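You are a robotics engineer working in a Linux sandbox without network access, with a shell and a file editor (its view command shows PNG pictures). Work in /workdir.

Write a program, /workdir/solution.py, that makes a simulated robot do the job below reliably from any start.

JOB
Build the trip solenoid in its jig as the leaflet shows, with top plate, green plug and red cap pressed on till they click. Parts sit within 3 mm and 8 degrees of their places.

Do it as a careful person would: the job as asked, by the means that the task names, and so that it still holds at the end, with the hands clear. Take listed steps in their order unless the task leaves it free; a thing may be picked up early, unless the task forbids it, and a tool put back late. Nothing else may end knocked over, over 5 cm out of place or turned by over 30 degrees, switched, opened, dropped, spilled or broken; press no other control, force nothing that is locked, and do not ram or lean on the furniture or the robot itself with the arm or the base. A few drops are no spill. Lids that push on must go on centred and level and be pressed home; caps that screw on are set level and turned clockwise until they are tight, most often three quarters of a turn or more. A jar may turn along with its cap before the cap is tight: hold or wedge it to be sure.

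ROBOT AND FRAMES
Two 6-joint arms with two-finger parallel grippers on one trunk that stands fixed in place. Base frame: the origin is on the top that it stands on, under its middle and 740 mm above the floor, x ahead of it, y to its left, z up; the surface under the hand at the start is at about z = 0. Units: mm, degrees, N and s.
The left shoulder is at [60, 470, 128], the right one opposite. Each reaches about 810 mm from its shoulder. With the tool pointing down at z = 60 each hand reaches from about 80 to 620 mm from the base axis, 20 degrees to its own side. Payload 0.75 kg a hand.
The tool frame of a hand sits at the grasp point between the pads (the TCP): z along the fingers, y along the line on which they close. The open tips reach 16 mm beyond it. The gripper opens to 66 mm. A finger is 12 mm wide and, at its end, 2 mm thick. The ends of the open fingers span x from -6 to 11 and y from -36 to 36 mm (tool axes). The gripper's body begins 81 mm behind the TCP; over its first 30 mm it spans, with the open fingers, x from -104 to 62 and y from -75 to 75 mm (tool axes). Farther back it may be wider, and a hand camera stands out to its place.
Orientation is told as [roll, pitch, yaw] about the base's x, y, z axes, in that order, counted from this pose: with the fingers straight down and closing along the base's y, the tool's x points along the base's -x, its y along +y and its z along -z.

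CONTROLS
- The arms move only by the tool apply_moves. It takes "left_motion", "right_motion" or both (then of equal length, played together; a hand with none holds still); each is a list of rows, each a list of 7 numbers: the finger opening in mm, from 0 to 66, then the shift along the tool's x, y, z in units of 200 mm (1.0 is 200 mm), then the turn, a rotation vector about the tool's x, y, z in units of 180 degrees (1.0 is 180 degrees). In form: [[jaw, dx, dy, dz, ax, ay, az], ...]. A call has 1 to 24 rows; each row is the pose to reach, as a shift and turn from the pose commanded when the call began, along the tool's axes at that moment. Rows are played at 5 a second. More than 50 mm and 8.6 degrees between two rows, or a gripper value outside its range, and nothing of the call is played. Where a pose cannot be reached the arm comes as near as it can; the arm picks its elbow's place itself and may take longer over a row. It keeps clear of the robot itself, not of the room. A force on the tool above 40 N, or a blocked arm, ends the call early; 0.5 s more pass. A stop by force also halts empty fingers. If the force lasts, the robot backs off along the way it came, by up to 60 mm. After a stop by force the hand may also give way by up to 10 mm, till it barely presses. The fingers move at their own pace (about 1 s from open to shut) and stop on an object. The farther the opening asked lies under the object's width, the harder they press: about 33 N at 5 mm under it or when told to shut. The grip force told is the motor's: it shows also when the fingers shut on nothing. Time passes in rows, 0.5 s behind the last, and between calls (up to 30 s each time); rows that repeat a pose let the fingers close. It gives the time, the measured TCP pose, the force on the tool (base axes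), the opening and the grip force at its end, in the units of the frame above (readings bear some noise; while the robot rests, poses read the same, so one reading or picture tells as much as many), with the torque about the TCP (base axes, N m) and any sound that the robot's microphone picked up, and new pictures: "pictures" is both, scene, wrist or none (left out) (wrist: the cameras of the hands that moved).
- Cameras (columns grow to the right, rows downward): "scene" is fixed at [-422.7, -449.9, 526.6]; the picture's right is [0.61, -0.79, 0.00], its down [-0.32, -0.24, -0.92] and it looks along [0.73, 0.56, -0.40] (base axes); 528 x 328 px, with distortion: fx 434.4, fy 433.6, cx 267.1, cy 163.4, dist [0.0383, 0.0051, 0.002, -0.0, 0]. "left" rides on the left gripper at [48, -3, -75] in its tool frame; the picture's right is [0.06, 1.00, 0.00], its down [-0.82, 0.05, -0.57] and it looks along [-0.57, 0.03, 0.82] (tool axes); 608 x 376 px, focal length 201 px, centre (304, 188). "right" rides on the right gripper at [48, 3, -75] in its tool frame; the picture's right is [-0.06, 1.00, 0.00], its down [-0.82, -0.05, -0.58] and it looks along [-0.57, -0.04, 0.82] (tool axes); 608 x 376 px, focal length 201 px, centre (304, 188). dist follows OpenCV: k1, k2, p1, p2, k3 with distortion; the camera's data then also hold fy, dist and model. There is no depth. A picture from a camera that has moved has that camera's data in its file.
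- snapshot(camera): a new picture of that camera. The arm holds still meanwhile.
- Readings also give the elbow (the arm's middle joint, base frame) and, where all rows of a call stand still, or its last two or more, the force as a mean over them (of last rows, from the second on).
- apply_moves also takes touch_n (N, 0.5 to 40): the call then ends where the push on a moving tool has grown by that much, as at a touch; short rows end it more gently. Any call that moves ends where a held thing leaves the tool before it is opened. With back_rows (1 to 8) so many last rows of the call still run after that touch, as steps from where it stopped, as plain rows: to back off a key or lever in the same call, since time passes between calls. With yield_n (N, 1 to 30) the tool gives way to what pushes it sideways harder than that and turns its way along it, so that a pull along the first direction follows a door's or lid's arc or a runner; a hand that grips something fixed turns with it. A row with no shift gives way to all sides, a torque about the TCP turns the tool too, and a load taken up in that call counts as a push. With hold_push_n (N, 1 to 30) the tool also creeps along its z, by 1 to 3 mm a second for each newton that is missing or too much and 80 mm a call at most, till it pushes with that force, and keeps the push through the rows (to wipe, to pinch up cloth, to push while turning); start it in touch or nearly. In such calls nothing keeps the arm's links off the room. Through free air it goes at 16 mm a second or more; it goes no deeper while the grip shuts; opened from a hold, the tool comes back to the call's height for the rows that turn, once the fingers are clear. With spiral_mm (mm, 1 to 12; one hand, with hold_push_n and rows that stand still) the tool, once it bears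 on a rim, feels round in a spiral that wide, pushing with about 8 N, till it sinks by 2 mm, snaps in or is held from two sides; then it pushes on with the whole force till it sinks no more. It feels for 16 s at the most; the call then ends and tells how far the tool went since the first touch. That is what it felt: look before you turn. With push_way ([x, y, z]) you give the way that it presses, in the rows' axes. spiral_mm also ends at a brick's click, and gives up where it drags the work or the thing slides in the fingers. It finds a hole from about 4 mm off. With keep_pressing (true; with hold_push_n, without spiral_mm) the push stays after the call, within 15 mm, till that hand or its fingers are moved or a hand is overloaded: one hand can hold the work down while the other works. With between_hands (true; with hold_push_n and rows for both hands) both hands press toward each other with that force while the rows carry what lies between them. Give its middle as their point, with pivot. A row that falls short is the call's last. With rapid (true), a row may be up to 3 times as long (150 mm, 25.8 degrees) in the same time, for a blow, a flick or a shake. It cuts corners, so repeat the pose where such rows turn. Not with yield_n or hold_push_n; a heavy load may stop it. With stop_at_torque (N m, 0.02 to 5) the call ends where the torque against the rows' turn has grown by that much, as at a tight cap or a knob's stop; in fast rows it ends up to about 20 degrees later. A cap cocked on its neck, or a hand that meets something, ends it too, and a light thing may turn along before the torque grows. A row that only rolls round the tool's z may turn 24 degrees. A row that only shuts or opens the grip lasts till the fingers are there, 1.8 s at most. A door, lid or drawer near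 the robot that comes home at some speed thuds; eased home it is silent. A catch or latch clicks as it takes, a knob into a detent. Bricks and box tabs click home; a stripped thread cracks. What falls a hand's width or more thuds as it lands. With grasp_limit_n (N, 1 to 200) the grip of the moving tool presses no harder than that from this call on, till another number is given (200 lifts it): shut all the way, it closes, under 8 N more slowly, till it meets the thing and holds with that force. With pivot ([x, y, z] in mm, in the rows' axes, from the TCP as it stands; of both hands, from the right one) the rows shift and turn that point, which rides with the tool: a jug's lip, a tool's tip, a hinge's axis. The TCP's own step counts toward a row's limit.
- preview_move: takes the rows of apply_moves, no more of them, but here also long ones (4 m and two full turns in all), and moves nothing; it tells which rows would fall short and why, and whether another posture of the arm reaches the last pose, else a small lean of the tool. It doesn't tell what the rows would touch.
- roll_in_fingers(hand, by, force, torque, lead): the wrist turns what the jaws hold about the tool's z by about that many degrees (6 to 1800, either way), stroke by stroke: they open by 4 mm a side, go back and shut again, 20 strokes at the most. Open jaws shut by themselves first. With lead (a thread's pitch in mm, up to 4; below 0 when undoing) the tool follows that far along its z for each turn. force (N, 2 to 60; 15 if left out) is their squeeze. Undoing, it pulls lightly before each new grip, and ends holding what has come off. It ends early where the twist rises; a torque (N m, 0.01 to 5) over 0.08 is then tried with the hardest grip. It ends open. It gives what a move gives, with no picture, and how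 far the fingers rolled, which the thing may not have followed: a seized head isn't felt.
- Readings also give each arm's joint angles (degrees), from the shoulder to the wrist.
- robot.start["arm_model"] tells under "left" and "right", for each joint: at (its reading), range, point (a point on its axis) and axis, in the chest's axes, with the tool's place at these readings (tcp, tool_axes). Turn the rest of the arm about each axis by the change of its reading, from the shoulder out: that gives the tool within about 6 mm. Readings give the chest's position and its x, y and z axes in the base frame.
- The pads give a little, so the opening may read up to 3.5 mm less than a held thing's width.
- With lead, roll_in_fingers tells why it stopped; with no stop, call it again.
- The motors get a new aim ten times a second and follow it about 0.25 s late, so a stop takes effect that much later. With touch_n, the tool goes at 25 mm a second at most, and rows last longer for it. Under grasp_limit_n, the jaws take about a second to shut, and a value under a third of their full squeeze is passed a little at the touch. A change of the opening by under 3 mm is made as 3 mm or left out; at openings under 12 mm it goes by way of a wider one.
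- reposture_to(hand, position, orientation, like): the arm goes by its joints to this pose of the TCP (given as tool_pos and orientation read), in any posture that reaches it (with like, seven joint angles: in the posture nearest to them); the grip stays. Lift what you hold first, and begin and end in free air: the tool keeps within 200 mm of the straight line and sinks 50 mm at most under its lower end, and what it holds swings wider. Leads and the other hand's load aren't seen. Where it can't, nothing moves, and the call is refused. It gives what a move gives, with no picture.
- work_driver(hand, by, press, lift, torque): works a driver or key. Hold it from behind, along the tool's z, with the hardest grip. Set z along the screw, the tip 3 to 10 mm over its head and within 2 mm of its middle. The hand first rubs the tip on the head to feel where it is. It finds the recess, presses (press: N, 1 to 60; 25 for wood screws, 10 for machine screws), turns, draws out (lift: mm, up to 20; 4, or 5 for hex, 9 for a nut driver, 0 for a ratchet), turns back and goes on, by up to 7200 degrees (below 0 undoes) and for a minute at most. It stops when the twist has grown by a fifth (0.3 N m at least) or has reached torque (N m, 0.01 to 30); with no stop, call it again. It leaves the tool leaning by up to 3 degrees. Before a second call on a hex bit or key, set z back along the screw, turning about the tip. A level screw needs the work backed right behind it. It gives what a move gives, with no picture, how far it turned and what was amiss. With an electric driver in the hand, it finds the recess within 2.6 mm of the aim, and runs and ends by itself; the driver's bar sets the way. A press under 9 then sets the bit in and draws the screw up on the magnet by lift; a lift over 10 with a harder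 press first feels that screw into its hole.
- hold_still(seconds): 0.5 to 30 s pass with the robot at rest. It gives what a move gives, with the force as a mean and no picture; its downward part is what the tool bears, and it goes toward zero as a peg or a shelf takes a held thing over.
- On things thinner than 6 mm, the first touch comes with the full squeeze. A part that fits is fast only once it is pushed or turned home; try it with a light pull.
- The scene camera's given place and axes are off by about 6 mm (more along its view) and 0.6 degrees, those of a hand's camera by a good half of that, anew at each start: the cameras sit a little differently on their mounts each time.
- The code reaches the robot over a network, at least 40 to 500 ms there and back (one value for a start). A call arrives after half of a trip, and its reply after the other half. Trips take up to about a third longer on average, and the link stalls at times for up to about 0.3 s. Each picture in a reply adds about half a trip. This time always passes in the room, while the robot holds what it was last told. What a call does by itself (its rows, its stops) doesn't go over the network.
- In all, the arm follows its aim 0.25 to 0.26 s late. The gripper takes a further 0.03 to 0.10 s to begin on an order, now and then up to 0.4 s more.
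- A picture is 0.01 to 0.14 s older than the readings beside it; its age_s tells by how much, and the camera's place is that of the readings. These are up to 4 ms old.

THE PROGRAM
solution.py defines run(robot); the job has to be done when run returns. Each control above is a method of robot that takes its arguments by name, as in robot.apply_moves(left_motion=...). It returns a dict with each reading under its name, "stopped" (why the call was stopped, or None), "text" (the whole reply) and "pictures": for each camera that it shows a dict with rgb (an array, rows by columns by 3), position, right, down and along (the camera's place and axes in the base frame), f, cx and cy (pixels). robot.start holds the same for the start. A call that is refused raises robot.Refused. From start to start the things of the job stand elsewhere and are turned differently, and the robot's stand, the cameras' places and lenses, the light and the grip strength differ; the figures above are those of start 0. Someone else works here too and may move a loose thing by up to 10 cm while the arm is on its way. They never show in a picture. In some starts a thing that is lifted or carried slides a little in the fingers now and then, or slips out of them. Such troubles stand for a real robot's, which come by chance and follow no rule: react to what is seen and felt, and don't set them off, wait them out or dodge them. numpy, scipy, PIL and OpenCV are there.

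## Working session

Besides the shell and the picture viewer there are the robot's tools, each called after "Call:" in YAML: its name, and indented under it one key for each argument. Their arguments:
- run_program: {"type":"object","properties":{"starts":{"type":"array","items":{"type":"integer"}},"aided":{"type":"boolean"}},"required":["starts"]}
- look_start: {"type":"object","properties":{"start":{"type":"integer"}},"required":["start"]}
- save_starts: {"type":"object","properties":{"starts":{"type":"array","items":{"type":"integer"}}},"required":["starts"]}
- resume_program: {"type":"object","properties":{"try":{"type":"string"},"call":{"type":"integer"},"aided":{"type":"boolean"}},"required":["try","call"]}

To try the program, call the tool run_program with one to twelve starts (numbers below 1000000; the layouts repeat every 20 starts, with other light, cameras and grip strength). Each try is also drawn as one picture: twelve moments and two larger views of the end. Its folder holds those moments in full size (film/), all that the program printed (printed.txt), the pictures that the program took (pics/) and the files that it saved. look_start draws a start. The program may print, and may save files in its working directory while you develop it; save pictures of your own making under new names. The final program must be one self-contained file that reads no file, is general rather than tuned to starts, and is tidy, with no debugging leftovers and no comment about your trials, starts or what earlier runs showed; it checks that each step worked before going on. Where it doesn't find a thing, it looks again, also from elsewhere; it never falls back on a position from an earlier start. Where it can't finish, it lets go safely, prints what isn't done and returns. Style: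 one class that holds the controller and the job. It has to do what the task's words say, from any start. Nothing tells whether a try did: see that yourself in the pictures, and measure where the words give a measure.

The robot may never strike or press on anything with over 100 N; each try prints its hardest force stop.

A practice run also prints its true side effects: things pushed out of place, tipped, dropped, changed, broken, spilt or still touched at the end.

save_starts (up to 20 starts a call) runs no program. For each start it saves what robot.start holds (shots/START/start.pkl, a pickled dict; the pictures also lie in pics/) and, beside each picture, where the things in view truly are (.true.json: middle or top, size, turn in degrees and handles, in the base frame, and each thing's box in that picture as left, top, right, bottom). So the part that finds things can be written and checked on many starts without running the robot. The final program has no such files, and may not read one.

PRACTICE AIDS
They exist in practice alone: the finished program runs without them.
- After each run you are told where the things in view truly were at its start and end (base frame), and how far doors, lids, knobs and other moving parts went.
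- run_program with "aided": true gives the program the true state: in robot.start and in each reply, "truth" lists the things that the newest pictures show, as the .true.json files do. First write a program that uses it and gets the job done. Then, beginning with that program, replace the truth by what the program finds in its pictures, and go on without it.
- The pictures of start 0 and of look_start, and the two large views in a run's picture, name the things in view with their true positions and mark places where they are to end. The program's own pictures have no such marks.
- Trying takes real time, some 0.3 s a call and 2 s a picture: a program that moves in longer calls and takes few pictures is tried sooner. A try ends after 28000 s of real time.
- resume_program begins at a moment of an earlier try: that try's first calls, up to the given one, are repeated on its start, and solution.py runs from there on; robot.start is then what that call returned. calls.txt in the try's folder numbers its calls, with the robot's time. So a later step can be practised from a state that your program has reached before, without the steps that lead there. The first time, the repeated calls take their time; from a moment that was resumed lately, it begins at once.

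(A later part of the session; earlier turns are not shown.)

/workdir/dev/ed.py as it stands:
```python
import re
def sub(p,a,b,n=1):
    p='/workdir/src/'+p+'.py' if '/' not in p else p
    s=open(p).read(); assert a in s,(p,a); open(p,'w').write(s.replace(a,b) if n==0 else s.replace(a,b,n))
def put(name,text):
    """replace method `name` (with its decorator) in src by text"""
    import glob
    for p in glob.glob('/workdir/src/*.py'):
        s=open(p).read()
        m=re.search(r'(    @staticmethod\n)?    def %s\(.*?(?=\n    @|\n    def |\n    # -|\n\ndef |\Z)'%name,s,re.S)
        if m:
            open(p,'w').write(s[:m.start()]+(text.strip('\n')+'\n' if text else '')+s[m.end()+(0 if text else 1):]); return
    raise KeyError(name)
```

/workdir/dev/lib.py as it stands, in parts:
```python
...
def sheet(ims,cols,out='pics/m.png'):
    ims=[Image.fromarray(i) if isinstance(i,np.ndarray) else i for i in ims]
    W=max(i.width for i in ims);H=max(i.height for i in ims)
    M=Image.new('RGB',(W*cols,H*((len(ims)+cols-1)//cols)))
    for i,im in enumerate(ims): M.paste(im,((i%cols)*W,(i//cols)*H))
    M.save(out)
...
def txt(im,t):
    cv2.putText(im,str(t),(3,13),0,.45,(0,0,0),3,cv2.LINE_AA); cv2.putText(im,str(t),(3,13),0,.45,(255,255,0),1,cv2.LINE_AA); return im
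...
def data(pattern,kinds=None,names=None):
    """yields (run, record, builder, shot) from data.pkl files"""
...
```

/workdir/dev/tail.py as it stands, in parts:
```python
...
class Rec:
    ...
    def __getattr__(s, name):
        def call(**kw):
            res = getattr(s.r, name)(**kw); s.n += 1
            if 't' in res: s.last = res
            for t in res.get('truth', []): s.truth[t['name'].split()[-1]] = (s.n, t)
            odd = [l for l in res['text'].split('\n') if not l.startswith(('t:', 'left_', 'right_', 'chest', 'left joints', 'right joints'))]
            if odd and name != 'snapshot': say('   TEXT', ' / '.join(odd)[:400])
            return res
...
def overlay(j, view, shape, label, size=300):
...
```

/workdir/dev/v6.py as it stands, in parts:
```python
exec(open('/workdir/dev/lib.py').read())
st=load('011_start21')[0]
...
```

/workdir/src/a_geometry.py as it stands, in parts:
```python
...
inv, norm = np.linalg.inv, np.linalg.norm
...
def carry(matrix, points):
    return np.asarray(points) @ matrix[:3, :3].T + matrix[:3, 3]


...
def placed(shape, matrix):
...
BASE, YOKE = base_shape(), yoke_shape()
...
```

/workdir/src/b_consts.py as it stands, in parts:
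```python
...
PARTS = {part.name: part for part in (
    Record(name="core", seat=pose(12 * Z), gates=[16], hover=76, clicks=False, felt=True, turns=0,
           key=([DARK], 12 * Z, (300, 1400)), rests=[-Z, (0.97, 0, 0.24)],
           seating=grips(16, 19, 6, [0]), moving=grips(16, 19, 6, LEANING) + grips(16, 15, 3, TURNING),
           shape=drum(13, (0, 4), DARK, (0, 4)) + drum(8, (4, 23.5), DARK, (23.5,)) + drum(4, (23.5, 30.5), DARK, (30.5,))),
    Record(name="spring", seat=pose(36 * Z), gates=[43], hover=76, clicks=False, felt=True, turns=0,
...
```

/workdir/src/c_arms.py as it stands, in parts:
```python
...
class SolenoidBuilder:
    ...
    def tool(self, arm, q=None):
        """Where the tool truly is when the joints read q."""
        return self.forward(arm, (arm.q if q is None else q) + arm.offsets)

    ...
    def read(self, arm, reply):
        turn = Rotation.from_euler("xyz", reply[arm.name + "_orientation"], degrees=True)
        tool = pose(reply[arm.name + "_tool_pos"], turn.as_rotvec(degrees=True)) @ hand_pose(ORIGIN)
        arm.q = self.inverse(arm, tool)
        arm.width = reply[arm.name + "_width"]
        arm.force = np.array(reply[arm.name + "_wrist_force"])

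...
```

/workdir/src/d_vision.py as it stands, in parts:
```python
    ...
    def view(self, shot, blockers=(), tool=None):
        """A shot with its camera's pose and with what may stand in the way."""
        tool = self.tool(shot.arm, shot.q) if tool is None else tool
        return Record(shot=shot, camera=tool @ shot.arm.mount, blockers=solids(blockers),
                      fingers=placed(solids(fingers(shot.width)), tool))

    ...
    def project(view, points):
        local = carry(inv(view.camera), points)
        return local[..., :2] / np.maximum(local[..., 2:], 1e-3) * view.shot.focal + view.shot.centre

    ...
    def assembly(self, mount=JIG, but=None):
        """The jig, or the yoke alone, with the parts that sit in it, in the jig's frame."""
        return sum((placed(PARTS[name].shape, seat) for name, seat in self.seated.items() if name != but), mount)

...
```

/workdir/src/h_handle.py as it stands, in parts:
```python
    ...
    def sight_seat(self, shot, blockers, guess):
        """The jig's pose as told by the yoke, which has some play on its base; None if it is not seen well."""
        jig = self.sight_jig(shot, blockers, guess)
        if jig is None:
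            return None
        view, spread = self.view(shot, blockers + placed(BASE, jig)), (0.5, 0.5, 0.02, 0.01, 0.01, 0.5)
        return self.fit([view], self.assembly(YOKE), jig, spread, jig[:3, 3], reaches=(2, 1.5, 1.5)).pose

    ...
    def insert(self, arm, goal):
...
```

Call:
run_program:
  starts: [1,2,3,5,7,18]
  aided: true

```text
start 1: the program ran to its end; ended at 794 s after 374 calls; force stops 0; side effects: none; picture: runs/021_start1/film.png
truly, at the start (base frame, mm): iron core middle [322.0, -225.0, 16.0], turned 76.0 degrees; return spring middle [451.0, -54.0, 8.0], turned 118.0 degrees; solenoid coil middle [393.0, -152.0, 24.0], turned -98.0 degrees; solenoid plunger middle [454.0, 47.0, 24.0], turned -45.0 degrees; top plate middle [282.0, 68.0, 8.0], turned 133.0 degrees; terminal plug middle [300.0, -323.0, 7.0], turned 109.0 degrees; striker cap middle [203.0, -162.0, 9.0], turned 32.0 degrees; solenoid yoke middle [342.0, -50.0, 41.0], turned -90.0 degrees; leaflet middle [580.0, -152.0, 133.0], turned -90.0 degrees
truly, at the end (base frame, mm): solenoid coil middle [340.0, -50.0, 40.0], turned -89.0 degrees; solenoid plunger middle [349.0, -50.0, 76.0], turned -91.0 degrees; top plate middle [350.0, -50.0, 73.0], turned 90.0 degrees; terminal plug middle [319.0, -50.0, 43.0], turned 89.0 degrees; striker cap middle [349.0, -50.0, 99.0], turned 32.0 degrees; solenoid yoke middle [341.0, -50.0, 41.0], turned -90.0 degrees; leaflet middle [580.0, -152.0, 133.0], turned -90.0 degrees
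core: the core has been moved; trying again
calls 374 t 794.0 cpu 31 seated ['core', 'spring', 'coil', 'plunger', 'plate', 'plug', 'cap']

start 2: the program ran to its end; ended at 618 s after 302 calls; force stops 0; side effects: none; picture: runs/021_start2/film.png
truly, at the start (base frame, mm): iron core middle [110.0, 66.0, 16.0], turned -39.0 degrees; return spring middle [201.0, -65.0, 8.0], turned 69.0 degrees; solenoid coil middle [150.0, 153.0, 24.0], turned -83.0 degrees; solenoid plunger middle [130.0, -40.0, 24.0], turned 27.0 degrees; top plate middle [174.0, -142.0, 8.0], turned -160.0 degrees; terminal plug middle [69.0, -135.0, 7.0], turned 129.0 degrees; striker cap middle [279.0, -60.0, 9.0], turned -19.0 degrees; leaflet middle [443.0, 58.0, 133.0], turned -85.0 degrees; solenoid yoke middle [192.0, 50.0, 41.0], turned -90.0 degrees
truly, at the end (base frame, mm): solenoid coil middle [190.0, 50.0, 40.0], turned -89.0 degrees; solenoid plunger middle [199.0, 50.0, 76.0], turned 29.0 degrees; top plate middle [200.0, 50.0, 73.0], turned -90.0 degrees; terminal plug middle [168.0, 49.0, 43.0], turned -89.0 degrees; striker cap middle [199.0, 50.0, 99.0], turned -3.0 degrees; solenoid yoke middle [191.0, 50.0, 41.0], turned -90.0 degrees; leaflet middle [443.0, 58.0, 133.0], turned -85.0 degrees
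calls 302 t 618.1 cpu 24 seated ['core', 'spring', 'coil', 'plunger', 'plate', 'plug', 'cap']

start 3: the program ran to its end; ended at 663 s after 287 calls; force stops 0; side effects: none; picture: runs/021_start3/film.png
truly, at the start (base frame, mm): iron core middle [149.0, 104.0, 16.0], turned 14.0 degrees; return spring middle [337.0, 121.0, 8.0], turned -165.0 degrees; solenoid coil middle [312.0, 199.0, 24.0], turned 176.0 degrees; solenoid plunger middle [293.0, 130.0, 24.0], turned 119.0 degrees; top plate middle [105.0, -124.0, 8.0], turned -163.0 degrees; terminal plug middle [274.0, -36.0, 7.0], turned 30.0 degrees; striker cap middle [417.0, 191.0, 9.0], turned -47.0 degrees; solenoid yoke middle [342.0, 50.0, 41.0], turned -90.0 degrees; leaflet middle [572.0, 102.0, 133.0], turned -88.0 degrees
truly, at the end (base frame, mm): solenoid coil middle [340.0, 49.0, 40.0], turned -90.0 degrees; top plate middle [350.0, 50.0, 73.0], turned -90.0 degrees; terminal plug middle [318.0, 49.0, 43.0], turned 90.0 degrees; striker cap middle [349.0, 50.0, 99.0], turned -47.0 degrees; solenoid yoke middle [341.0, 50.0, 41.0], turned -90.0 degrees
calls 287 t 662.5 cpu 27 seated ['core', 'spring', 'coil', 'plunger', 'plate', 'plug', 'cap']

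start 5: the program ran to its end; ended at 1029 s after 467 calls; force stops 0; side effects: none; picture: runs/021_start5/film.png
truly, at the start (base frame, mm): iron core middle [373.0, 36.0, 16.0], turned -145.0 degrees; return spring middle [189.0, 315.0, 8.0], turned 73.0 degrees; solenoid coil middle [249.0, -24.0, 24.0], turned -160.0 degrees; solenoid plunger middle [356.0, -138.0, 24.0], turned 170.0 degrees; top plate middle [355.0, -65.0, 8.0], turned 74.0 degrees; terminal plug middle [301.0, -156.0, 7.0], turned 43.0 degrees; striker cap middle [144.0, -157.0, 9.0], turned 36.0 degrees; solenoid yoke middle [292.0, 100.0, 41.0], turned -90.0 degrees; leaflet middle [567.0, 101.0, 133.0], turned -101.0 degrees
truly, at the end (base frame, mm): solenoid coil middle [290.0, 100.0, 40.0], turned -89.0 degrees; top plate middle [300.0, 100.0, 73.0], turned 90.0 degrees; terminal plug middle [268.0, 100.0, 43.0], turned 91.0 degrees; striker cap middle [299.0, 100.0, 99.0], turned 30.0 degrees; solenoid yoke middle [291.0, 100.0, 41.0], turned -90.0 degrees
plug: the plug is not where it was; trying again
calls 467 t 1029.1 cpu 37 seated ['core', 'spring', 'coil', 'plunger', 'plate', 'plug', 'cap']

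start 7: the program ran to its end; ended at 3112 s after 1794 calls; force stops 2, the hardest at 40 N; side effects: sol plug is still touched; picture: runs/021_start7/film.png
truly, at the start (base frame, mm): iron core middle [152.0, -17.0, 16.0], turned 154.0 degrees; return spring middle [414.0, 336.0, 8.0], turned -41.0 degrees; solenoid coil middle [155.0, 91.0, 24.0], turned 127.0 degrees; solenoid plunger middle [420.0, 50.0, 24.0], turned 151.0 degrees; top plate middle [375.0, -103.0, 8.0], turned 34.0 degrees; terminal plug middle [313.0, 147.0, 7.0], turned -69.0 degrees; striker cap middle [234.0, -74.0, 9.0], turned -47.0 degrees; solenoid yoke middle [342.0, 50.0, 41.0], turned -90.0 degrees; leaflet middle [587.0, -4.0, 133.0], turned -85.0 degrees
truly, at the end (base frame, mm): solenoid coil middle [342.0, 51.0, 40.0], turned -90.0 degrees; solenoid plunger middle [351.0, 50.0, 76.0], turned 132.0 degrees; top plate middle [350.0, 50.0, 73.0], turned -90.0 degrees; terminal plug middle [223.0, -403.0, 231.0], turned 90.0 degrees; striker cap middle [234.0, -74.0, 9.0], turned -47.0 degrees; solenoid yoke middle [342.0, 50.0, 41.0], turned -90.0 degrees
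plunger: the left arm was stopped: stopped in row 4 (left hand): the held thing left the tool; the commanded pose is now the measured one; trying again
plate: the plate is not where it was; trying again
plug: the right arm was stopped: stopped in row 3 (right hand): the force on the tool passed its limit at 40 N (the readings are from after the stop); the commanded pose is now the measured one; trying again
plug: the plug does not go in; trying again
plug: the plug does not go in; trying again
plug: the plug does not go in; trying again
plug: the right arm was stopped: stopped in row 3 (right hand): the force on the tool passed its limit at 40 N (the readings are from after the stop); the commanded pose is now the measured one; trying again
plug: the plug does not go in; trying again
plug: the plug is not held as it seems; trying again
plug: the plug does not go in; trying again
plug: the plug is not held as it seems; trying again
plug: the plug is not held as it seems; trying again
plug: the plug is not held as it seems; trying again
plug: the plug is not held as it seems; trying again
plug: the plug does not go in; trying again
Not done: the plug could not be put in
calls 1794 t 3111.6 cpu 77 seated ['core', 'spring', 'coil', 'plunger', 'plate']

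start 18: the program ran to its end; ended at 1250 s after 522 calls; force stops 0; side effects: none; picture: runs/021_start18/film.png
truly, at the start (base frame, mm): iron core middle [238.0, -14.0, 16.0], turned 37.0 degrees; return spring middle [328.0, 173.0, 8.0], turned -121.0 degrees; solenoid coil middle [266.0, 147.0, 24.0], turned 121.0 degrees; solenoid plunger middle [285.0, -135.0, 24.0], turned 27.0 degrees; top plate middle [397.0, -65.0, 8.0], turned -32.0 degrees; terminal plug middle [189.0, 98.0, 7.0], turned 60.0 degrees; striker cap middle [280.0, -75.0, 9.0], turned 97.0 degrees; solenoid yoke middle [342.0, 50.0, 41.0], turned -90.0 degrees; leaflet middle [588.0, 15.0, 133.0], turned -82.0 degrees
truly, at the end (base frame, mm): solenoid coil middle [340.0, 49.0, 40.0], turned -89.0 degrees; top plate middle [350.0, 50.0, 73.0], turned 90.0 degrees; terminal plug middle [318.0, 49.0, 43.0], turned 92.0 degrees; striker cap middle [349.0, 49.0, 99.0], turned 114.0 degrees; solenoid yoke middle [341.0, 50.0, 41.0], turned -90.0 degrees
spring: the spring is not held as it seems; trying again
spring: the spring is not held as it seems; trying again
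spring: the spring is not where it was; trying again
spring: the spring meets no ground; trying again
calls 522 t 1249.4 cpu 59 seated ['core', 'spring', 'coil', 'plunger', 'plate', 'plug', 'cap']
```

```bash
cd /workdir; cat > dev/tr.sh <<'E'
#!/bin/bash
# tr.sh RUN FROM TO [pattern] [exclude]
awk -v a=$2 -v b=$3 '{n=substr($1,2)+0} n>=a && n<=b' /workdir/runs/$1/trace.txt | grep -E "${4:-.}" | grep -vE "${5:-settle|travel|jig \[}" | sed -E 's/np.float64\(([^)]*)\)/\1/g; s/ +/ /g; s/\.0([],])/\1/g; s/\[ /[/g' | cut -c1-${W:-170}
E
chmod +x dev/tr.sh; grep -h "FEEL" runs/021*/trace.txt | awk '{print $3,$0}' | sort -s -k1,1 | cut -d' ' -f2- | tr -s ' ' | awk '{printf "%s | ", $0} END{print ""}' | cut -c1-3000; echo; grep "THREAD" runs/021*/trace.txt | awk '{print $3,$4,$8}' | sort | awk '{k=$1" "$2; a[k]=a[k]" "$3} END{for(k in a)print k,a[k]}' | sort; grep -h SLID runs/021*/trace.txt | tr -s ' ' | cut -c1-200 | head -30
```

```text
[364] FEEL cap [ 0.16 0.01 -0.33] | [510] FEEL cap [ 0.89 -0.06 -1.68] | [293] FEEL cap [ 0.39 0.05 -0.79] | [273] FEEL cap [ 0.39 -0.01 -0.7 ] | [449] FEEL cap [ 0.76 -0.08 -1.6 ] | [45] FEEL core [ 0.29 0.02 -0.57] | [43] FEEL core [ 0.35 -0.02 -0.66] | [37] FEEL core [ 1.23 0.14 -2.41] | [42] FEEL core [ 0.66 -0.02 -1.21] | [39] FEEL core [ 0.47 -0.05 -1.01] | [38] FEEL core [ 0.88 -0.12 -1.53] | [258] FEEL plug [-1.17 0.06 1.88] | [440] FEEL plug [-1.68 0.11 2.88] | [240] FEEL plug [-0.78 0.02 1.43] | [237] FEEL plug [-1.19 0.04 1.95] | [390] FEEL plug [-1.53 0.16 2.86] | [245] FEEL plug [ 1.05 -0.03 -1.73] | [316] FEEL plug [ 1.71 -0.03 -2.81] | [502] FEEL plug [ 2.56 -0.04 -4.14] | [686] FEEL plug [ 2.04 -0.04 -3.18] | [893] FEEL plug [ 2.44 -0.03 -3.8 ] | [1069] FEEL plug [ 2.98 -0.04 -4.91] | [1314] FEEL plug [ 3.19 -0.09 -5.24] | [1649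] FEEL plug [ 2. -0.06 -3.25] | [153] FEEL plunger [ 0.19 0.02 -0.4 ] | [295] FEEL plunger [ 0.96 -0.06 -1.88] | [124] FEEL plunger [ 0.3 -0.01 -0.64] | [130] FEEL plunger [ 0.33 -0.01 -0.61] | [284] FEEL plunger [ 0.62 -0.07 -1.31] | [135] FEEL plunger [ 0.55 -0.08 -0.99] | [87] FEEL spring [ 0.23 0.02 -0.46] | [230] FEEL spring [ 0.93 -0.06 -1.77] | [68] FEEL spring [ 1.65 0.2 -3.4 ] | [65] FEEL spring [ 2.25 -0.08 -4.18] | [64] FEEL spring [ 1.55 -0.17 -3.32] | [65] FEEL spring [ 2.36 -0.32 -4.14] | 

cap 100  2 4 4 6 7
coil 24  108
coil 27  12
coil 36  11 4 4 4 6 6
coil 47  12
coil 52  2 6 6 7 9 9
coil 73  2 3 4 5 5 6
core 16  2 3 3 3 9 9
plate 100  10 11 13 3 3 6
plate 73  15 15 4 4 42 7
plate 92  2 2 29 5 5 6
plug 38  12 139 21 30 32 35 77
plunger 64  2 2 2 2 5 8
spring 43  2 2 2 6 6 7
[37] hold w14.6 [ 0.51 0.02 29.97] axis [ 0.57 -0.26] d [-0.63 -0.03 0.84 -0.23 0.01] sup 0.56/135 slid 0.65 [-0.63 0.84 -0.23 0.01] SLID truth@37 [351.0, -49.0, 88.0] z[72.0, 103.0] tilt1 yaw134.0
[166] hold w25.4 [ 1.23 0.06 25.95] axis [-0.21 0.02] d [-0.43 0.06 0.28 0.12 -0.08] sup 0.61/303 slid 0.71 [-0.43 0.28 0.12 -0.08] SLID truth@166 [282.0, 68.0, 8.0] z[0.0, 16.0] tilt0 yaw133.0
[233] hold w21.1 [10.76 -0.14 24.57] axis [-43.92 0.34] d [-0.16 0.05 0.59 -0.03 -0.23] sup 0.50/109 slid 0.63 [-0.16 0.59 -0.03 -0.23] SLID truth@233 [299.0, -324.0, 44.0] z[38.0, 51.0] tilt89 yaw110
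[249] hold w21.1 [ 6.78 -0.18 23.12] axis [-24.41 0.36] d [ 0.18 -0.24 -0.34 0.1 -0.53] sup 0.46/111 slid 0.56 [ 0.18 -0.34 0.1 -0.53] SLID truth@249 [316.0, -52.0, 59.0] z[48.0, 70.0] tilt0 yaw89.0
[58] hold w12.4 [ 1.71 0.2 26.56] axis [-0.26 -0.11] d [ 0.19 -0.09 3.58 -0.07 0.01] sup 0.68/72 slid 0.84 [ 0.19 3.58 -0.07 0.01] SLID truth@58 [328.0, 173.0, 47.0] z[39.0, 55.0] tilt0 yaw-121.0
[84] hold w12.4 [ 1.27 0.01 26.21] axis [-0.16 -0.1 ] d [-0.04 -0.01 3.62 -0.05 0. ] sup 0.63/73 slid 0.82 [-0.04 3.62 -0.05 0. ] SLID truth@84 [328.0, 173.0, 8.0] z[0.0, 16.0] tilt0 yaw-127.0
[161] hold w15.6 [ 2. -0.06 31.64] axis [-0.4 -0.47] d [-0.04 -0.17 7.99 0. 0. ] sup 0.35/97 slid 0.46 [-0.04 7.99 0. 0. ] SLID truth@161 [219.0, 1.0, 39.0] z[30.0, 49.0] tilt90 yaw104.0
[312] hold w25.6 [ 1.6 0.04 25.47] axis [ 0.71 -0.04] d [ 0.84 0.03 -1.3 -0.17 0.82] sup 0.60/312 slid 0.78 [ 0.84 -1.3 -0.17 0.82] SLID truth@312 [397.0, -65.0, 8.0] z[0.0, 16.0] tilt0 yaw-31.0
[314] hold w25.4 [ 1.42 -0.07 27. ] axis [0.92 0.02] d [-0.29 -0.16 1.56 -0.19 4.74] sup 0.73/306 slid 0.87 [-0.29 1.56 -0.19 4.74] SLID truth@314 [192.0, -2.0, 57.0] z[49.0, 66.0] tilt1 yaw26.0
[399] hold w21.2 [15.02 0.07 14.63] axis [-57.3 -0.12] d [-0.16 -0.02 0.55 0.07 -0.07] sup 0.79/105 slid 0.88 [-0.16 0.55 0.07 -0.07] SLID truth@399 [189.0, 97.0, 46.0] z[40.0, 53.0] tilt89 yaw60.0
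[427] hold w21.2 [ 7.59 0.03 24.78] axis [-24.48 0.32] d [-0.14 0.11 -0.48 0.17 0.02] sup 0.67/112 slid 0.76 [-0.14 -0.48 0.17 0.02] SLID truth@427 [210.0, -120.0, 11.0] z[0.0, 22.0] tilt0 yaw-30.0
[430] hold w20.8 [ 8.4 -0.08 26.62] axis [-24.62 0.41] d [ 0.9 -0.12 1.83 0.14 -0.13] sup 0.73/112 slid 0.83 [ 0.9 1.83 0.14 -0.13] SLID truth@430 [319.0, 50.0, 58.0] z[47.0, 70.0] tilt0 yaw90.0
[486] hold w19.0 [ 1.65 -0.13 22.2 ] axis [0.01 0.12] d [ 0.22 -0.11 -0.73 -0.03 0.01] sup 0.65/123 slid 0.76 [ 0.22 -0.73 -0.03 0.01] SLID truth@486 [280.0, -75.0, 9.0] z[0.0, 18.0] tilt0 yaw97.0
[29] hold w14.6 [-0.39 -0.17 30.79] axis [0.29 0.03] d [-0.39 -0.05 0.85 -0.16 0.01] sup 0.60/131 slid 0.69 [-0.39 0.85 -0.16 0.01] SLID truth@29 [200.0, 49.0, 96.0] z[80.0, 111.0] tilt0 yaw-24.0
[56] hold w12.7 [ 1.22 -0.11 26.14] axis [ 0.43 -0.04] d [ 0.2 -0.12 2.51 -0.04 0.02] sup 0.57/76 slid 0.77 [ 0.2 2.51 -0.04 0.02] SLID truth@56 [202.0, -65.0, 8.0] z[0.0, 16.0] tilt0 yaw69.0
[138] hold w25.4 [ 0.83 -0.26 27.98] axis [0.03 0.01] d [-0.57 -0.14 0.93 -0.03 -0.09] sup 0.77/341 slid 0.86 [-0.57 0.93 -0.03 -0.09] SLID truth@138 [173.0, -143.0, 41.0] z[33.0, 49.0] tilt1 yaw-160.
[208] hold w21.1 [10.88 -0.12 23.66] axis [-43.83 0.65] d [-0.1 -0.03 0.65 -0.02 -0.19] sup 0.59/110 slid 0.69 [-0.1 0.65 -0.02 -0.19] SLID truth@208 [69.0, -132.0, 47.0] z[40.0, 54.0] tilt89 yaw129.0
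[30] hold w14.7 [ 1.36 0.03 30.56] axis [0.36 0.06] d [-0.49 0.05 0.63 -0.17 -0. ] sup 0.61/135 slid 0.71 [-0.49 0.63 -0.17 -0. ] SLID truth@30 [149.0, 104.0, 16.0] z[0.0, 31.0] tilt0 yaw14.0
[43] hold w14.7 [ 1.73 0.01 30.25] axis [0.42 0.07] d [-0.09 0.02 0.85 -0.04 0. ] sup 0.80/64 slid 0.92 [-0.09 0.85 -0.04 0. ] SLID truth@43 [350.0, 50.0, 36.0] z[20.0, 51.0] tilt0 yaw-1.0
[58] hold w12.5 [ 1.3 0.18 25.82] axis [0.43 0.19] d [-0.03 0.09 3.05 0.01 -0.01] sup 0.58/73 slid 0.70 [-0.03 3.05 0.01 -0.01] SLID truth@58 [351.0, 51.0, 81.0] z[73.0, 89.0] tilt0 yaw-165.0
[225] hold w20.8 [ 8.05 -0.08 26.56] axis [-24.33 0.59] d [ 0.4 0.06 0.74 0.05 -0.05] sup 0.78/111 slid 0.87 [ 0.4 0.74 0.05 -0.05] SLID truth@225 [239.0, -100.0, 13.0] z[1.0, 24.0] tilt1 yaw30.0
[52] hold w12.2 [ 1.39 0.06 24.65] axis [-0.12 -0.25] d [-0.3 0.16 2.43 -0.04 -0.01] sup 0.53/72 slid 0.77 [-0.3 2.43 -0.04 -0.01] SLID truth@52 [302.0, 102.0, 79.0] z[71.0, 87.0] tilt1 yaw21.0
[105] hold w38.4 [ 1.21 0.23 43.88] axis [0.05 0.04] d [ 0.13 0.29 -2.34 0.31 1. ] sup 0.32/327 slid 0.44 [ 0.13 -2.34 0.31 1. ] SLID truth@105 [292.0, 99.0, 76.0] z[48.0, 103.0] tilt6 yaw-90.0
[31] hold w14.7 [ 0.76 0.17 31.03] axis [0.42 0.04] d [-0.38 0.06 0.51 -0.21 -0.01] sup 0.61/134 slid 0.70 [-0.38 0.51 -0.21 -0.01] SLID truth@31 [350.0, 49.0, 94.0] z[79.0, 110.0] tilt1 yaw139.0
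[56] hold w12.3 [ 1.71 0.03 25.48] axis [-0.22 -0.02] d [ 0.23 0.02 2.88 -0.04 -0. ] sup 0.47/73 slid 0.62 [ 0.23 2.88 -0.04 -0. ] SLID truth@56 [414.0, 337.0, 8.0] z[0.0, 16.0] tilt0 yaw-38.0
[289] hold w21.3 [ 9.69 -0.04 25.47] axis [-23.91 0.29] d [ 0.92 -0.14 1.78 -0.15 -0.25] sup 0.43/114 slid 0.61 [ 0.92 1.78 -0.15 -0.25] SLID truth@289 [222.0, 97.0, 56.0] z[44.0, 68.0] tilt7 yaw150.0
[377] hold w21.3 [ 9.88 -0.27 22.24] axis [-24.3 0.31] d [ 0.15 -0.1 -0.36 0.1 -0.59] sup 0.51/113 slid 0.61 [ 0.15 -0.36 0.1 -0.59] SLID truth@377 [317.0, 51.0, 54.0] z[43.0, 65.0] tilt0 yaw88.0
[664] hold w21.3 [10.2 0.49 20.89] axis [-24.16 -1.2 ] d [ 0.6 0.71 -0.11 0. 2.75] sup 0.49/113 slid 0.58 [ 0.6 -0.11 0. 2.75] SLID truth@664 [216.0, 110.0, 63.0] z[52.0, 74.0] tilt1 yaw150.0
[679] hold w21.3 [ 6.72 -0.31 23.56] axis [-24.43 0.38] d [-0.45 -0.23 -1.38 0.01 -0.15] sup 0.36/109 slid 0.50 [-0.45 -1.38 0.01 -0.15] SLID truth@679 [216.0, 112.0, 11.0] z[0.0, 22.0] tilt0 yaw153.0
[828] hold w21.3 [ 9.75 -0.36 19.84] axis [-24.5 0.36] d [ 0.31 -0.04 -0.53 0.08 0.03] sup 0.65/113 slid 0.74 [ 0.31 -0.53 0.08 0.03] SLID truth@828 [317.0, 49.0, 53.0] z[42.0, 64.0] tilt1 yaw89.0
```

```bash
cd /workdir; grep STATE runs/021_start7/trace.txt; dev/tr.sh 021_start7 240 420 | head -70
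```

```text
[23] STATE core 23 t 67.0
[52] STATE spring 52 t 135.1
[71] STATE coil 71 t 178.9
[103] STATE plunger 103 t 239.1
[143] STATE plate 143 t 322.7
[205] STATE plug 205 t 475.6
[241] descend 49.2 to 39.1 short 3.4 xy [0.05 0.14 0.19 0.02 0.12] F [2. 5.9 -1.7]
[242] descend 42.5 to 36.1 short 6.4 xy [0.05 0.59 0.28 0.02 0.16] F [-0.1 2. -1. ]
[245] FEEL plug [1.05 -0.03 -1.73]
[246] hold w21.3 [8.8 0.09 23.7 ] axis [-24.05 0.16] d [0.03 -0.05 -0. 0.01 -0.24] sup 0.62/114 slid 0.64 [0.2 -0.2 0.12 0.1 ] truth@246 [317, 49, 55] z[44, 66] tilt1 yaw
[251] descend 46.0 to 38.6 short 4.8 xy [0.13 1.07 0.35 -0.08 -0.1 ] F [5.1 14. 2.1]
[253] descend 47.4 to 38.6 short 5.1 xy [-0.3 -0.49 -0.02 0. -0.15] F [-4. -9.9 -3.8]
[258] descend 47.9 to 38.6 short 4.7 xy [0.58 1.6 0.35 -0.09 0.11] F [5.4 13.9 1.3]
[261] hold w21.3 [8.79 0.04 23.69] axis [-24.05 0.19] d [-0.01 -0.05 -0. 0. -0.08] sup 0.64/114 slid 0.65 [0.18 -0.23 0.13 -0.03] truth@261 [317, 49, 54] z[43, 65] tilt1 
[263] descend 46.6 to 38.7 short 4.5 xy [-0.54 0.1 -0.17 0.29 0.09] F [-1.5 -4.7 -2.6]
[268] descend 46.8 to 38.7 short 4.8 xy [0.51 1.2 0.38 -0.08 0.13] F [3.6 11.7 0.7]
[271] descend 46.7 to 38.7 short 4.7 xy [-0.03 1.05 0. 0.4 0.08] F [0.3 3. -1. ]
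[276] hold w21.3 [8.77 0.1 23.7 ] axis [-24.04 0.19] d [-0.02 0.06 0. -0. 0.02] sup 0.65/114 slid 0.63 [0.27 -0.37 0.14 -0.2 ] truth@276 [318, 49, 55] z[44, 66] tilt1 yaw
[277] descend 47.1 to 38.7 short -2.0 xy [0.91 0.1 -0.43 -0.08 0.21] F [4.1 12.1 -2.1]
[277] THREAD plug 38 at 31.1 calls 32
[278] descend 36.7 to 33.2 short 3.5 xy [1.68 -0.02 -0.18 0.14 -0.17] F [0.2 -1.9 -1.6]
[279] descend 36.7 to 30.2 short 6.4 xy [2.14 0.49 -0.35 0.31 0.07] F [1.4 4.6 1.5]
[280] lean 10 moved [-1.14 -0.46 -0.03] F [4.7 0.2 15.7] w 21.3
[281] lean 13 moved [-0.34 -0.12 -0.05] F [4.2 -2.5 17. ] w 21.3
[282] lean 16 moved [-0.45 0.03 -0.09] F [10.7 14.3 23.5] w 21.3
[283] lean 19 moved [-0.33 -0.15 -0.15] F [10.6 6.5 24.8] w 21.3
[284] lean 22 moved [-0.59 0.07 -0.17] F [7.5 -5.5 23.6] w 21.3
[285] TEXT stops so far: 1, the hardest at 40 N / stopped in row 3 (right hand): the force on the tool passed its limit at 40 N (the readings are from after the stop); th
[285] play SETBACK the right arm was stopped: stopped in row 3 (right hand): the force on the tool passed its limit at 40 N (the readings are from after the stop); the co
[285] lean SETBACK the right arm was stopped: stopped in row 3 (right hand): the force on the tool passed its limit at 40 N (the readings are from after the stop); the co
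[285] attempt SETBACK the right arm was stopped: stopped in row 3 (right hand): the force on the tool passed its limit at 40 N (the readings are from after the stop); the
[286] TEXT stops so far: 1, the hardest at 40 N
[287] TEXT stops so far: 1, the hardest at 40 N
[288] TEXT stops so far: 1, the hardest at 40 N
[289] TEXT stops so far: 1, the hardest at 40 N
[289] hold w21.3 [9.69 -0.04 25.47] axis [-23.91 0.29] d [0.92 -0.14 1.78 -0.15 -0.25] sup 0.43/114 slid 0.61 [0.92 1.78 -0.15 -0.25] SLID truth@289 [222, 97, 56] z[44, 6
[290] TEXT stops so far: 1, the hardest at 40 N
[291] TEXT stops so far: 1, the hardest at 40 N
[292] TEXT stops so far: 1, the hardest at 40 N
[292] descend 4.9 to -4.5 short 8.9 xy [1.26 1.55 0.43 -0.3 0.01] F [1.1 5.5 1.7]
[293] TEXT stops so far: 1, the hardest at 40 N
[294] TEXT stops so far: 1, the hardest at 40 N
[295] TEXT stops so far: 1, the hardest at 40 N
[295] let_go plug truth@295 [223, 101, 11] z[0, 22] tilt0 yaw150.0
[295] track plug [222.48 103.29 0.81] moved [0.81 1.36 0.76 -0.32] score 0.60 sup 0.68/115 truth@295 [223, 101, 11] z[0, 22] tilt0 yaw150.0
[296] TEXT stops so far: 1, the hardest at 40 N
[296] screws show
[296] EXAMINE plug [221.67 101.93 0.05] -> [218.15 106.86 0.05] up [0. 0. 1.] [(0.79, 0), (0.76, 0), (0.75, 180), (0.69, 180), (0.68, 90)] truth@296 [223, 101, 11] z[0, 2
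[296] PLAN plug right seats cost 4.4 tilt 25
[297] TEXT stops so far: 1, the hardest at 40 N
[297] track plug [222.45 103.05 0.81] moved [4.3 -3.81 0.75 -1.97] score 0.66 sup 0.73/115 truth@297 [223, 101, 11] z[0, 22] tilt0 yaw150.0
[298] TEXT stops so far: 1, the hardest at 40 N
[298] track plug [223.47 104.08 1.44] moved [1.02 1.03 0.63 0.38] score 0.45 sup 0.50/115 truth@298 [223, 101, 11] z[0, 22] tilt0 yaw150.0
[298] screws show
[299] TEXT stops so far: 1, the hardest at 40 N
[299] track plug [224.33 105.93 1.32] moved [0.86 1.85 -0.12 2.79] score 0.28 sup 0.34/113 truth@299 [223, 101, 11] z[0, 22] tilt0 yaw150.0
[300] TEXT stops so far: 1, the hardest at 40 N
[301] TEXT stops so far: 1, the hardest at 40 N
[302] TEXT stops so far: 1, the hardest at 40 N
[302] hold w21.3 [8. -0.13 25.43] axis [-24.2 -0.26] d [0.09 -0.16 -0.01 0.01 0.29] sup 0.49/114 slid 0.51 [0.1 0.05 0.05 0.26] truth@302 [223, 101, 11] z[0, 23] tilt0 ya
[303] TEXT stops so far: 1, the hardest at 40 N
[303] hold w21.3 [8.04 -0.27 25.43] axis [-24.21 -0.22] d [0.04 -0.14 -0.01 0.01 -0.07] sup 0.52/113 slid 0.52 [0.04 -0.11 0.09 2.37] truth@303 [222, 101, 50] z[39, 61] t
[304] TEXT stops so far: 1, the hardest at 40 N
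[305] TEXT stops so far: 1, the hardest at 40 N
[305] hold w21.3 [7.97 -0.04 25.42] axis [-24.21 -0.4 ] d [-0.07 0.23 -0. 0. 0.41] sup 0.55/114 slid 0.53 [0.04 -0.13 0.07 0.24] truth@305 [311, 50, 60] z[49, 71] tilt0 y
[306] TEXT stops so far: 1, the hardest at 40 N
[307] TEXT stops so far: 1, the hardest at 40 N
[308] TEXT stops so far: 1, the hardest at 40 N
[309] TEXT stops so far: 1, the hardest at 40 N
[309] descend 47.7 to 38.8 short 2.6 xy [0.86 0.76 0.05 -0.14 0.09] F [1.6 6.6 1. ]
[310] TEXT stops so far: 1, the hardest at 40 N
[310] descend 41.4 to 35.8 short 5.6 xy [0.57 1.12 0.14 0.06 0.24] F [-4.4 -11.8 -2.1]
[311] TEXT stops so far: 1, the hardest at 40 N
[312] TEXT stops so far: 1, the hardest at 40 N
[313] TEXT stops so far: 1, the hardest at 40 N
[314] TEXT stops so far: 1, the hardest at 40 N
```

```bash
cd /workdir; python - <<'E'
import sys; sys.path.insert(0,'/workdir/dev')
from ed import *
sub('/workdir/dev/tail.py',"'right joints'))]","'right joints', 'stops so far'))]")
E
sed -i 's/settle|travel|jig \\\[}/settle|travel|jig \\[|stops so far: [0-9]+, the hardest at [0-9]+ N$}/' dev/tr.sh
cat > dev/v7.py <<'E'
exec(open('/workdir/dev/lib.py').read())
ims=[]; seen={}
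for run,d,j,s in data('021*',['hold'],['plug']):
    w=j.tool(s.arm)@d.pose; h=carry(inv(j.jig),w[:3,3])
    if norm(h[:2]-(-30,0))>10: continue
    seen[run]=seen.get(run,0)+1
    if seen[run] not in (1,2): continue
    p=PARTS['plug']; jig=j.sight_seat(s,placed(p.shape,w),j.jig); v=j.view(s)
    ims.append(txt(overlay(j,v,placed(p.shape,w)+placed(j.assembly(YOKE),jig),size=400,half=48,centre=j.project(v,carry(jig,(-32,0,42)))),f'{run[4:]} {d.n} {carry(inv(jig),w[:3,3])}'))
sheet(ims,4)
E
python dev/v7.py
```

```text
Traceback (most recent call last):
ValueError: not enough values to unpack (expected 2, got 0)

During handling of the above exception, another exception occurred:

Traceback (most recent call last):
  File "/workdir/dev/v7.py", line 9, in <module>
    ims.append(txt(overlay(j,v,placed(p.shape,w)+placed(j.assembly(YOKE),jig),size=400,half=48,centre=j.project(v,carry(jig,(-32,0,42)))),f'{run[4:]} {d.n} {carry(inv(jig),w[:3,3])}'))
                                                 ~~~~~~^^^^^^^^^^^^^^^^^^^^^^
  File "<string>", line 120, in placed
numpy.linalg.LinAlgError: 0-dimensional array given. Array must be at least two-dimensional
```

View /workdir/pics/m.png

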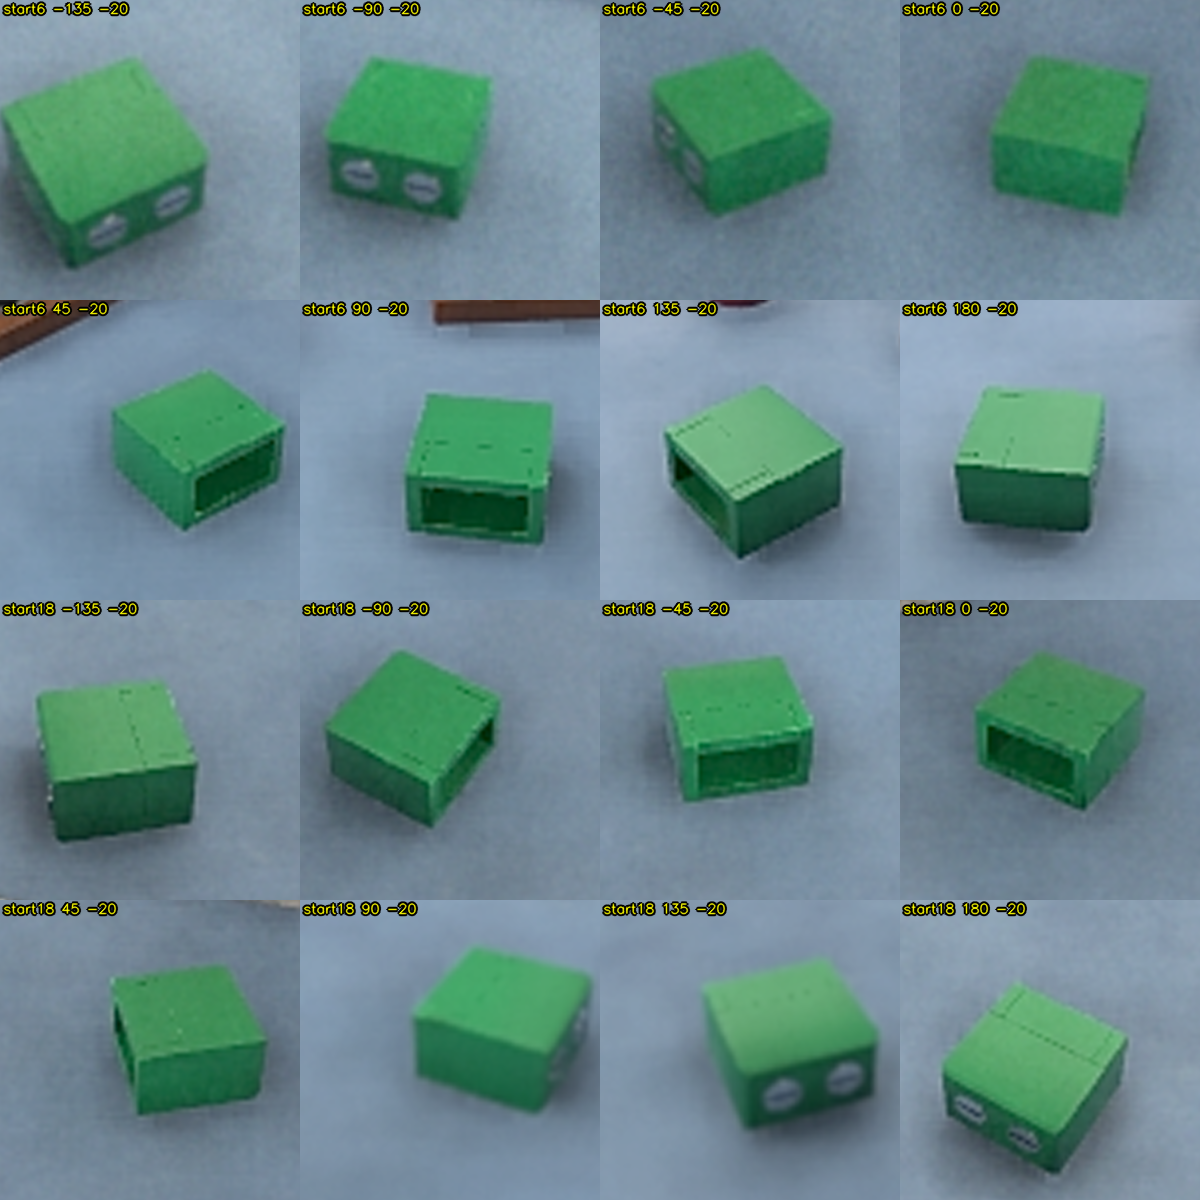

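```bash
cd /workdir; rm pics/m.png; for s in 1 2 3 5 7 18; do echo start $s; a=$(grep "STATE plug" runs/021_start$s/trace.txt | awk '{print $4}'); dev/tr.sh 021_start$s $a $((a+150)) "^\S+ +jig " xxx | head -5; done; sed -i 's/jig=j.sight_seat(s,placed(p.shape,w),j.jig);/jig=j.sight_seat(s,placed(p.shape,w),j.jig); jig=j.jig if jig is None else jig;/' dev/v7.py; python dev/v7.py
```

```text
start 1
[249] jig [2.37 1.14 1.09 -0.41 1.09 -0.98] yoke [1.1 0.1 -0.57] 0.56 sup 0.60/1166
[259] jig [2.09 1.38 1.32 -0.41 1.17 -0.93] yoke [0.88 0.06 -0.52] 0.52 sup 0.61/1141
[272] jig [2.36 0.67 1.12 -0.49 1.25 -0.93] yoke [0.98 0.02 -0.53] 0.57 sup 0.62/1115
[290] jig [2.33 1.24 1.29 -0.32 1.06 -0.97] yoke [0.9 0.02 -0.62] 0.50 sup 0.61/1133
[311] jig [1.71 1.43 0.88 -0.34 1.24 -0.83] yoke [0.47 0.08 -0.47] 0.49 sup 0.63/1128
start 2
[231] jig [1.38 1.88 -0.75 0.29 0.98 0.74] yoke [0.35 -0.09 0.67] 0.68 sup 0.72/1258
[242] jig [1.02 1.87 -0.61 0.22 0.7 0.32] yoke [0.22 -0.14 0.29] 0.61 sup 0.71/1138
[251] jig [1.25 1.85 -0.82 0.33 1.02 0.48] yoke [0.23 -0.1 0.42] 0.67 sup 0.73/1123
[263] jig [1.31 1.53 -0.74 0.29 0.9 0.48] yoke [0.23 -0.17 0.41] 0.63 sup 0.71/1139
[284] jig [-0.11 -0.09 -0.64 0.18 -0.38 0.03] yoke [0. -0.03 0.16] 0.61 sup 0.71/983
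start 3
[227] jig [0.27 0.66 -0.3 0.07 0.62 0.37] yoke [0.5 -0.04 0.27] 0.81 sup 0.81/1311
[239] jig [0.04 0.62 -0.51 0.08 0.73 0.38] yoke [0.41 -0.05 0.31] 0.84 sup 0.81/1201
[247] jig [0.28 0.5 -0.5 0.04 0.76 0.31] yoke [0.39 -0.08 0.26] 0.86 sup 0.80/1179
[266] jig [-0.32 0.16 0.19 0.15 -0.29 0.25] yoke [-0.03 -0.02 0.12] 0.63 sup 0.73/1034
[275] jig [-0.78 0.06 0.42 0.04 -0.63 0.36] yoke [-0.04 -0.02 0.22] 0.73 sup 0.77/996
start 5
[383] jig [0.62 0.58 -0.22 0.07 1.06 0.43] yoke [0.41 -0.11 0.51] 0.68 sup 0.76/1200
[391] jig [0.68 0.61 -0.06 0.09 1.1 0.35] yoke [0.4 -0.11 0.39] 0.69 sup 0.73/1139
[404] jig [0.65 0.48 -0.27 0.1 1.08 0.38] yoke [0.35 -0.14 0.4 ] 0.67 sup 0.73/1136
[440] jig [-0.57 -0.45 0.84 -0.05 -0.3 -0.02] yoke [-0.03 0.01 -0.07] 0.59 sup 0.70/987
[454] jig [-0.76 -0.43 0.87 -0.02 -0.3 -0.11] yoke [-0.05 -0.01 -0.11] 0.58 sup 0.67/969
start 7
[235] jig [0.65 1.92 5.05 0.73 0.83 0.35] yoke [0.04 -0.11 0.05] 0.77 sup 0.81/1186
[246] jig [1.04 2.06 5.02 0.65 1.06 -0.06] yoke [0.13 -0.16 -0.26] 0.75 sup 0.79/1176
[261] jig [0.81 2.17 5.21 0.68 0.95 0.03] yoke [0.12 -0.11 -0.22] 0.81 sup 0.81/1155
[276] jig [1. 2.23 5.15 0.5 1.03 -0.42] yoke [0.36 -0.18 -0.58] 0.75 sup 0.77/1176
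[305] jig [0.24 1.88 4.89 0.71 0.66 0.14] yoke [-0.37 -0.15 -0.09] 0.78 sup 0.79/1207
start 18
[430] jig [0.15 -0.36 0.47 0.19 0.59 0.8 ] yoke [0.34 -0.13 0.44] 0.75 sup 0.77/1227
[441] jig [0.19 -0.7 0.43 0.23 0.69 0.82] yoke [0.27 -0.11 0.48] 0.77 sup 0.78/1186
[461] jig [0.04 -0.5 0.49 0.16 0.83 0.89] yoke [0.29 -0.11 0.49] 0.74 sup 0.77/1179
[474] jig [0.34 -0.47 0.66 0.18 0.84 0.57] yoke [0.32 -0.2 0.2 ] 0.73 sup 0.75/1213
[502] jig [-0.81 -1.19 2. 0.21 -0.9 0.14] yoke [-0.07 -0. -0.22] 0.64 sup 0.72/1025
```

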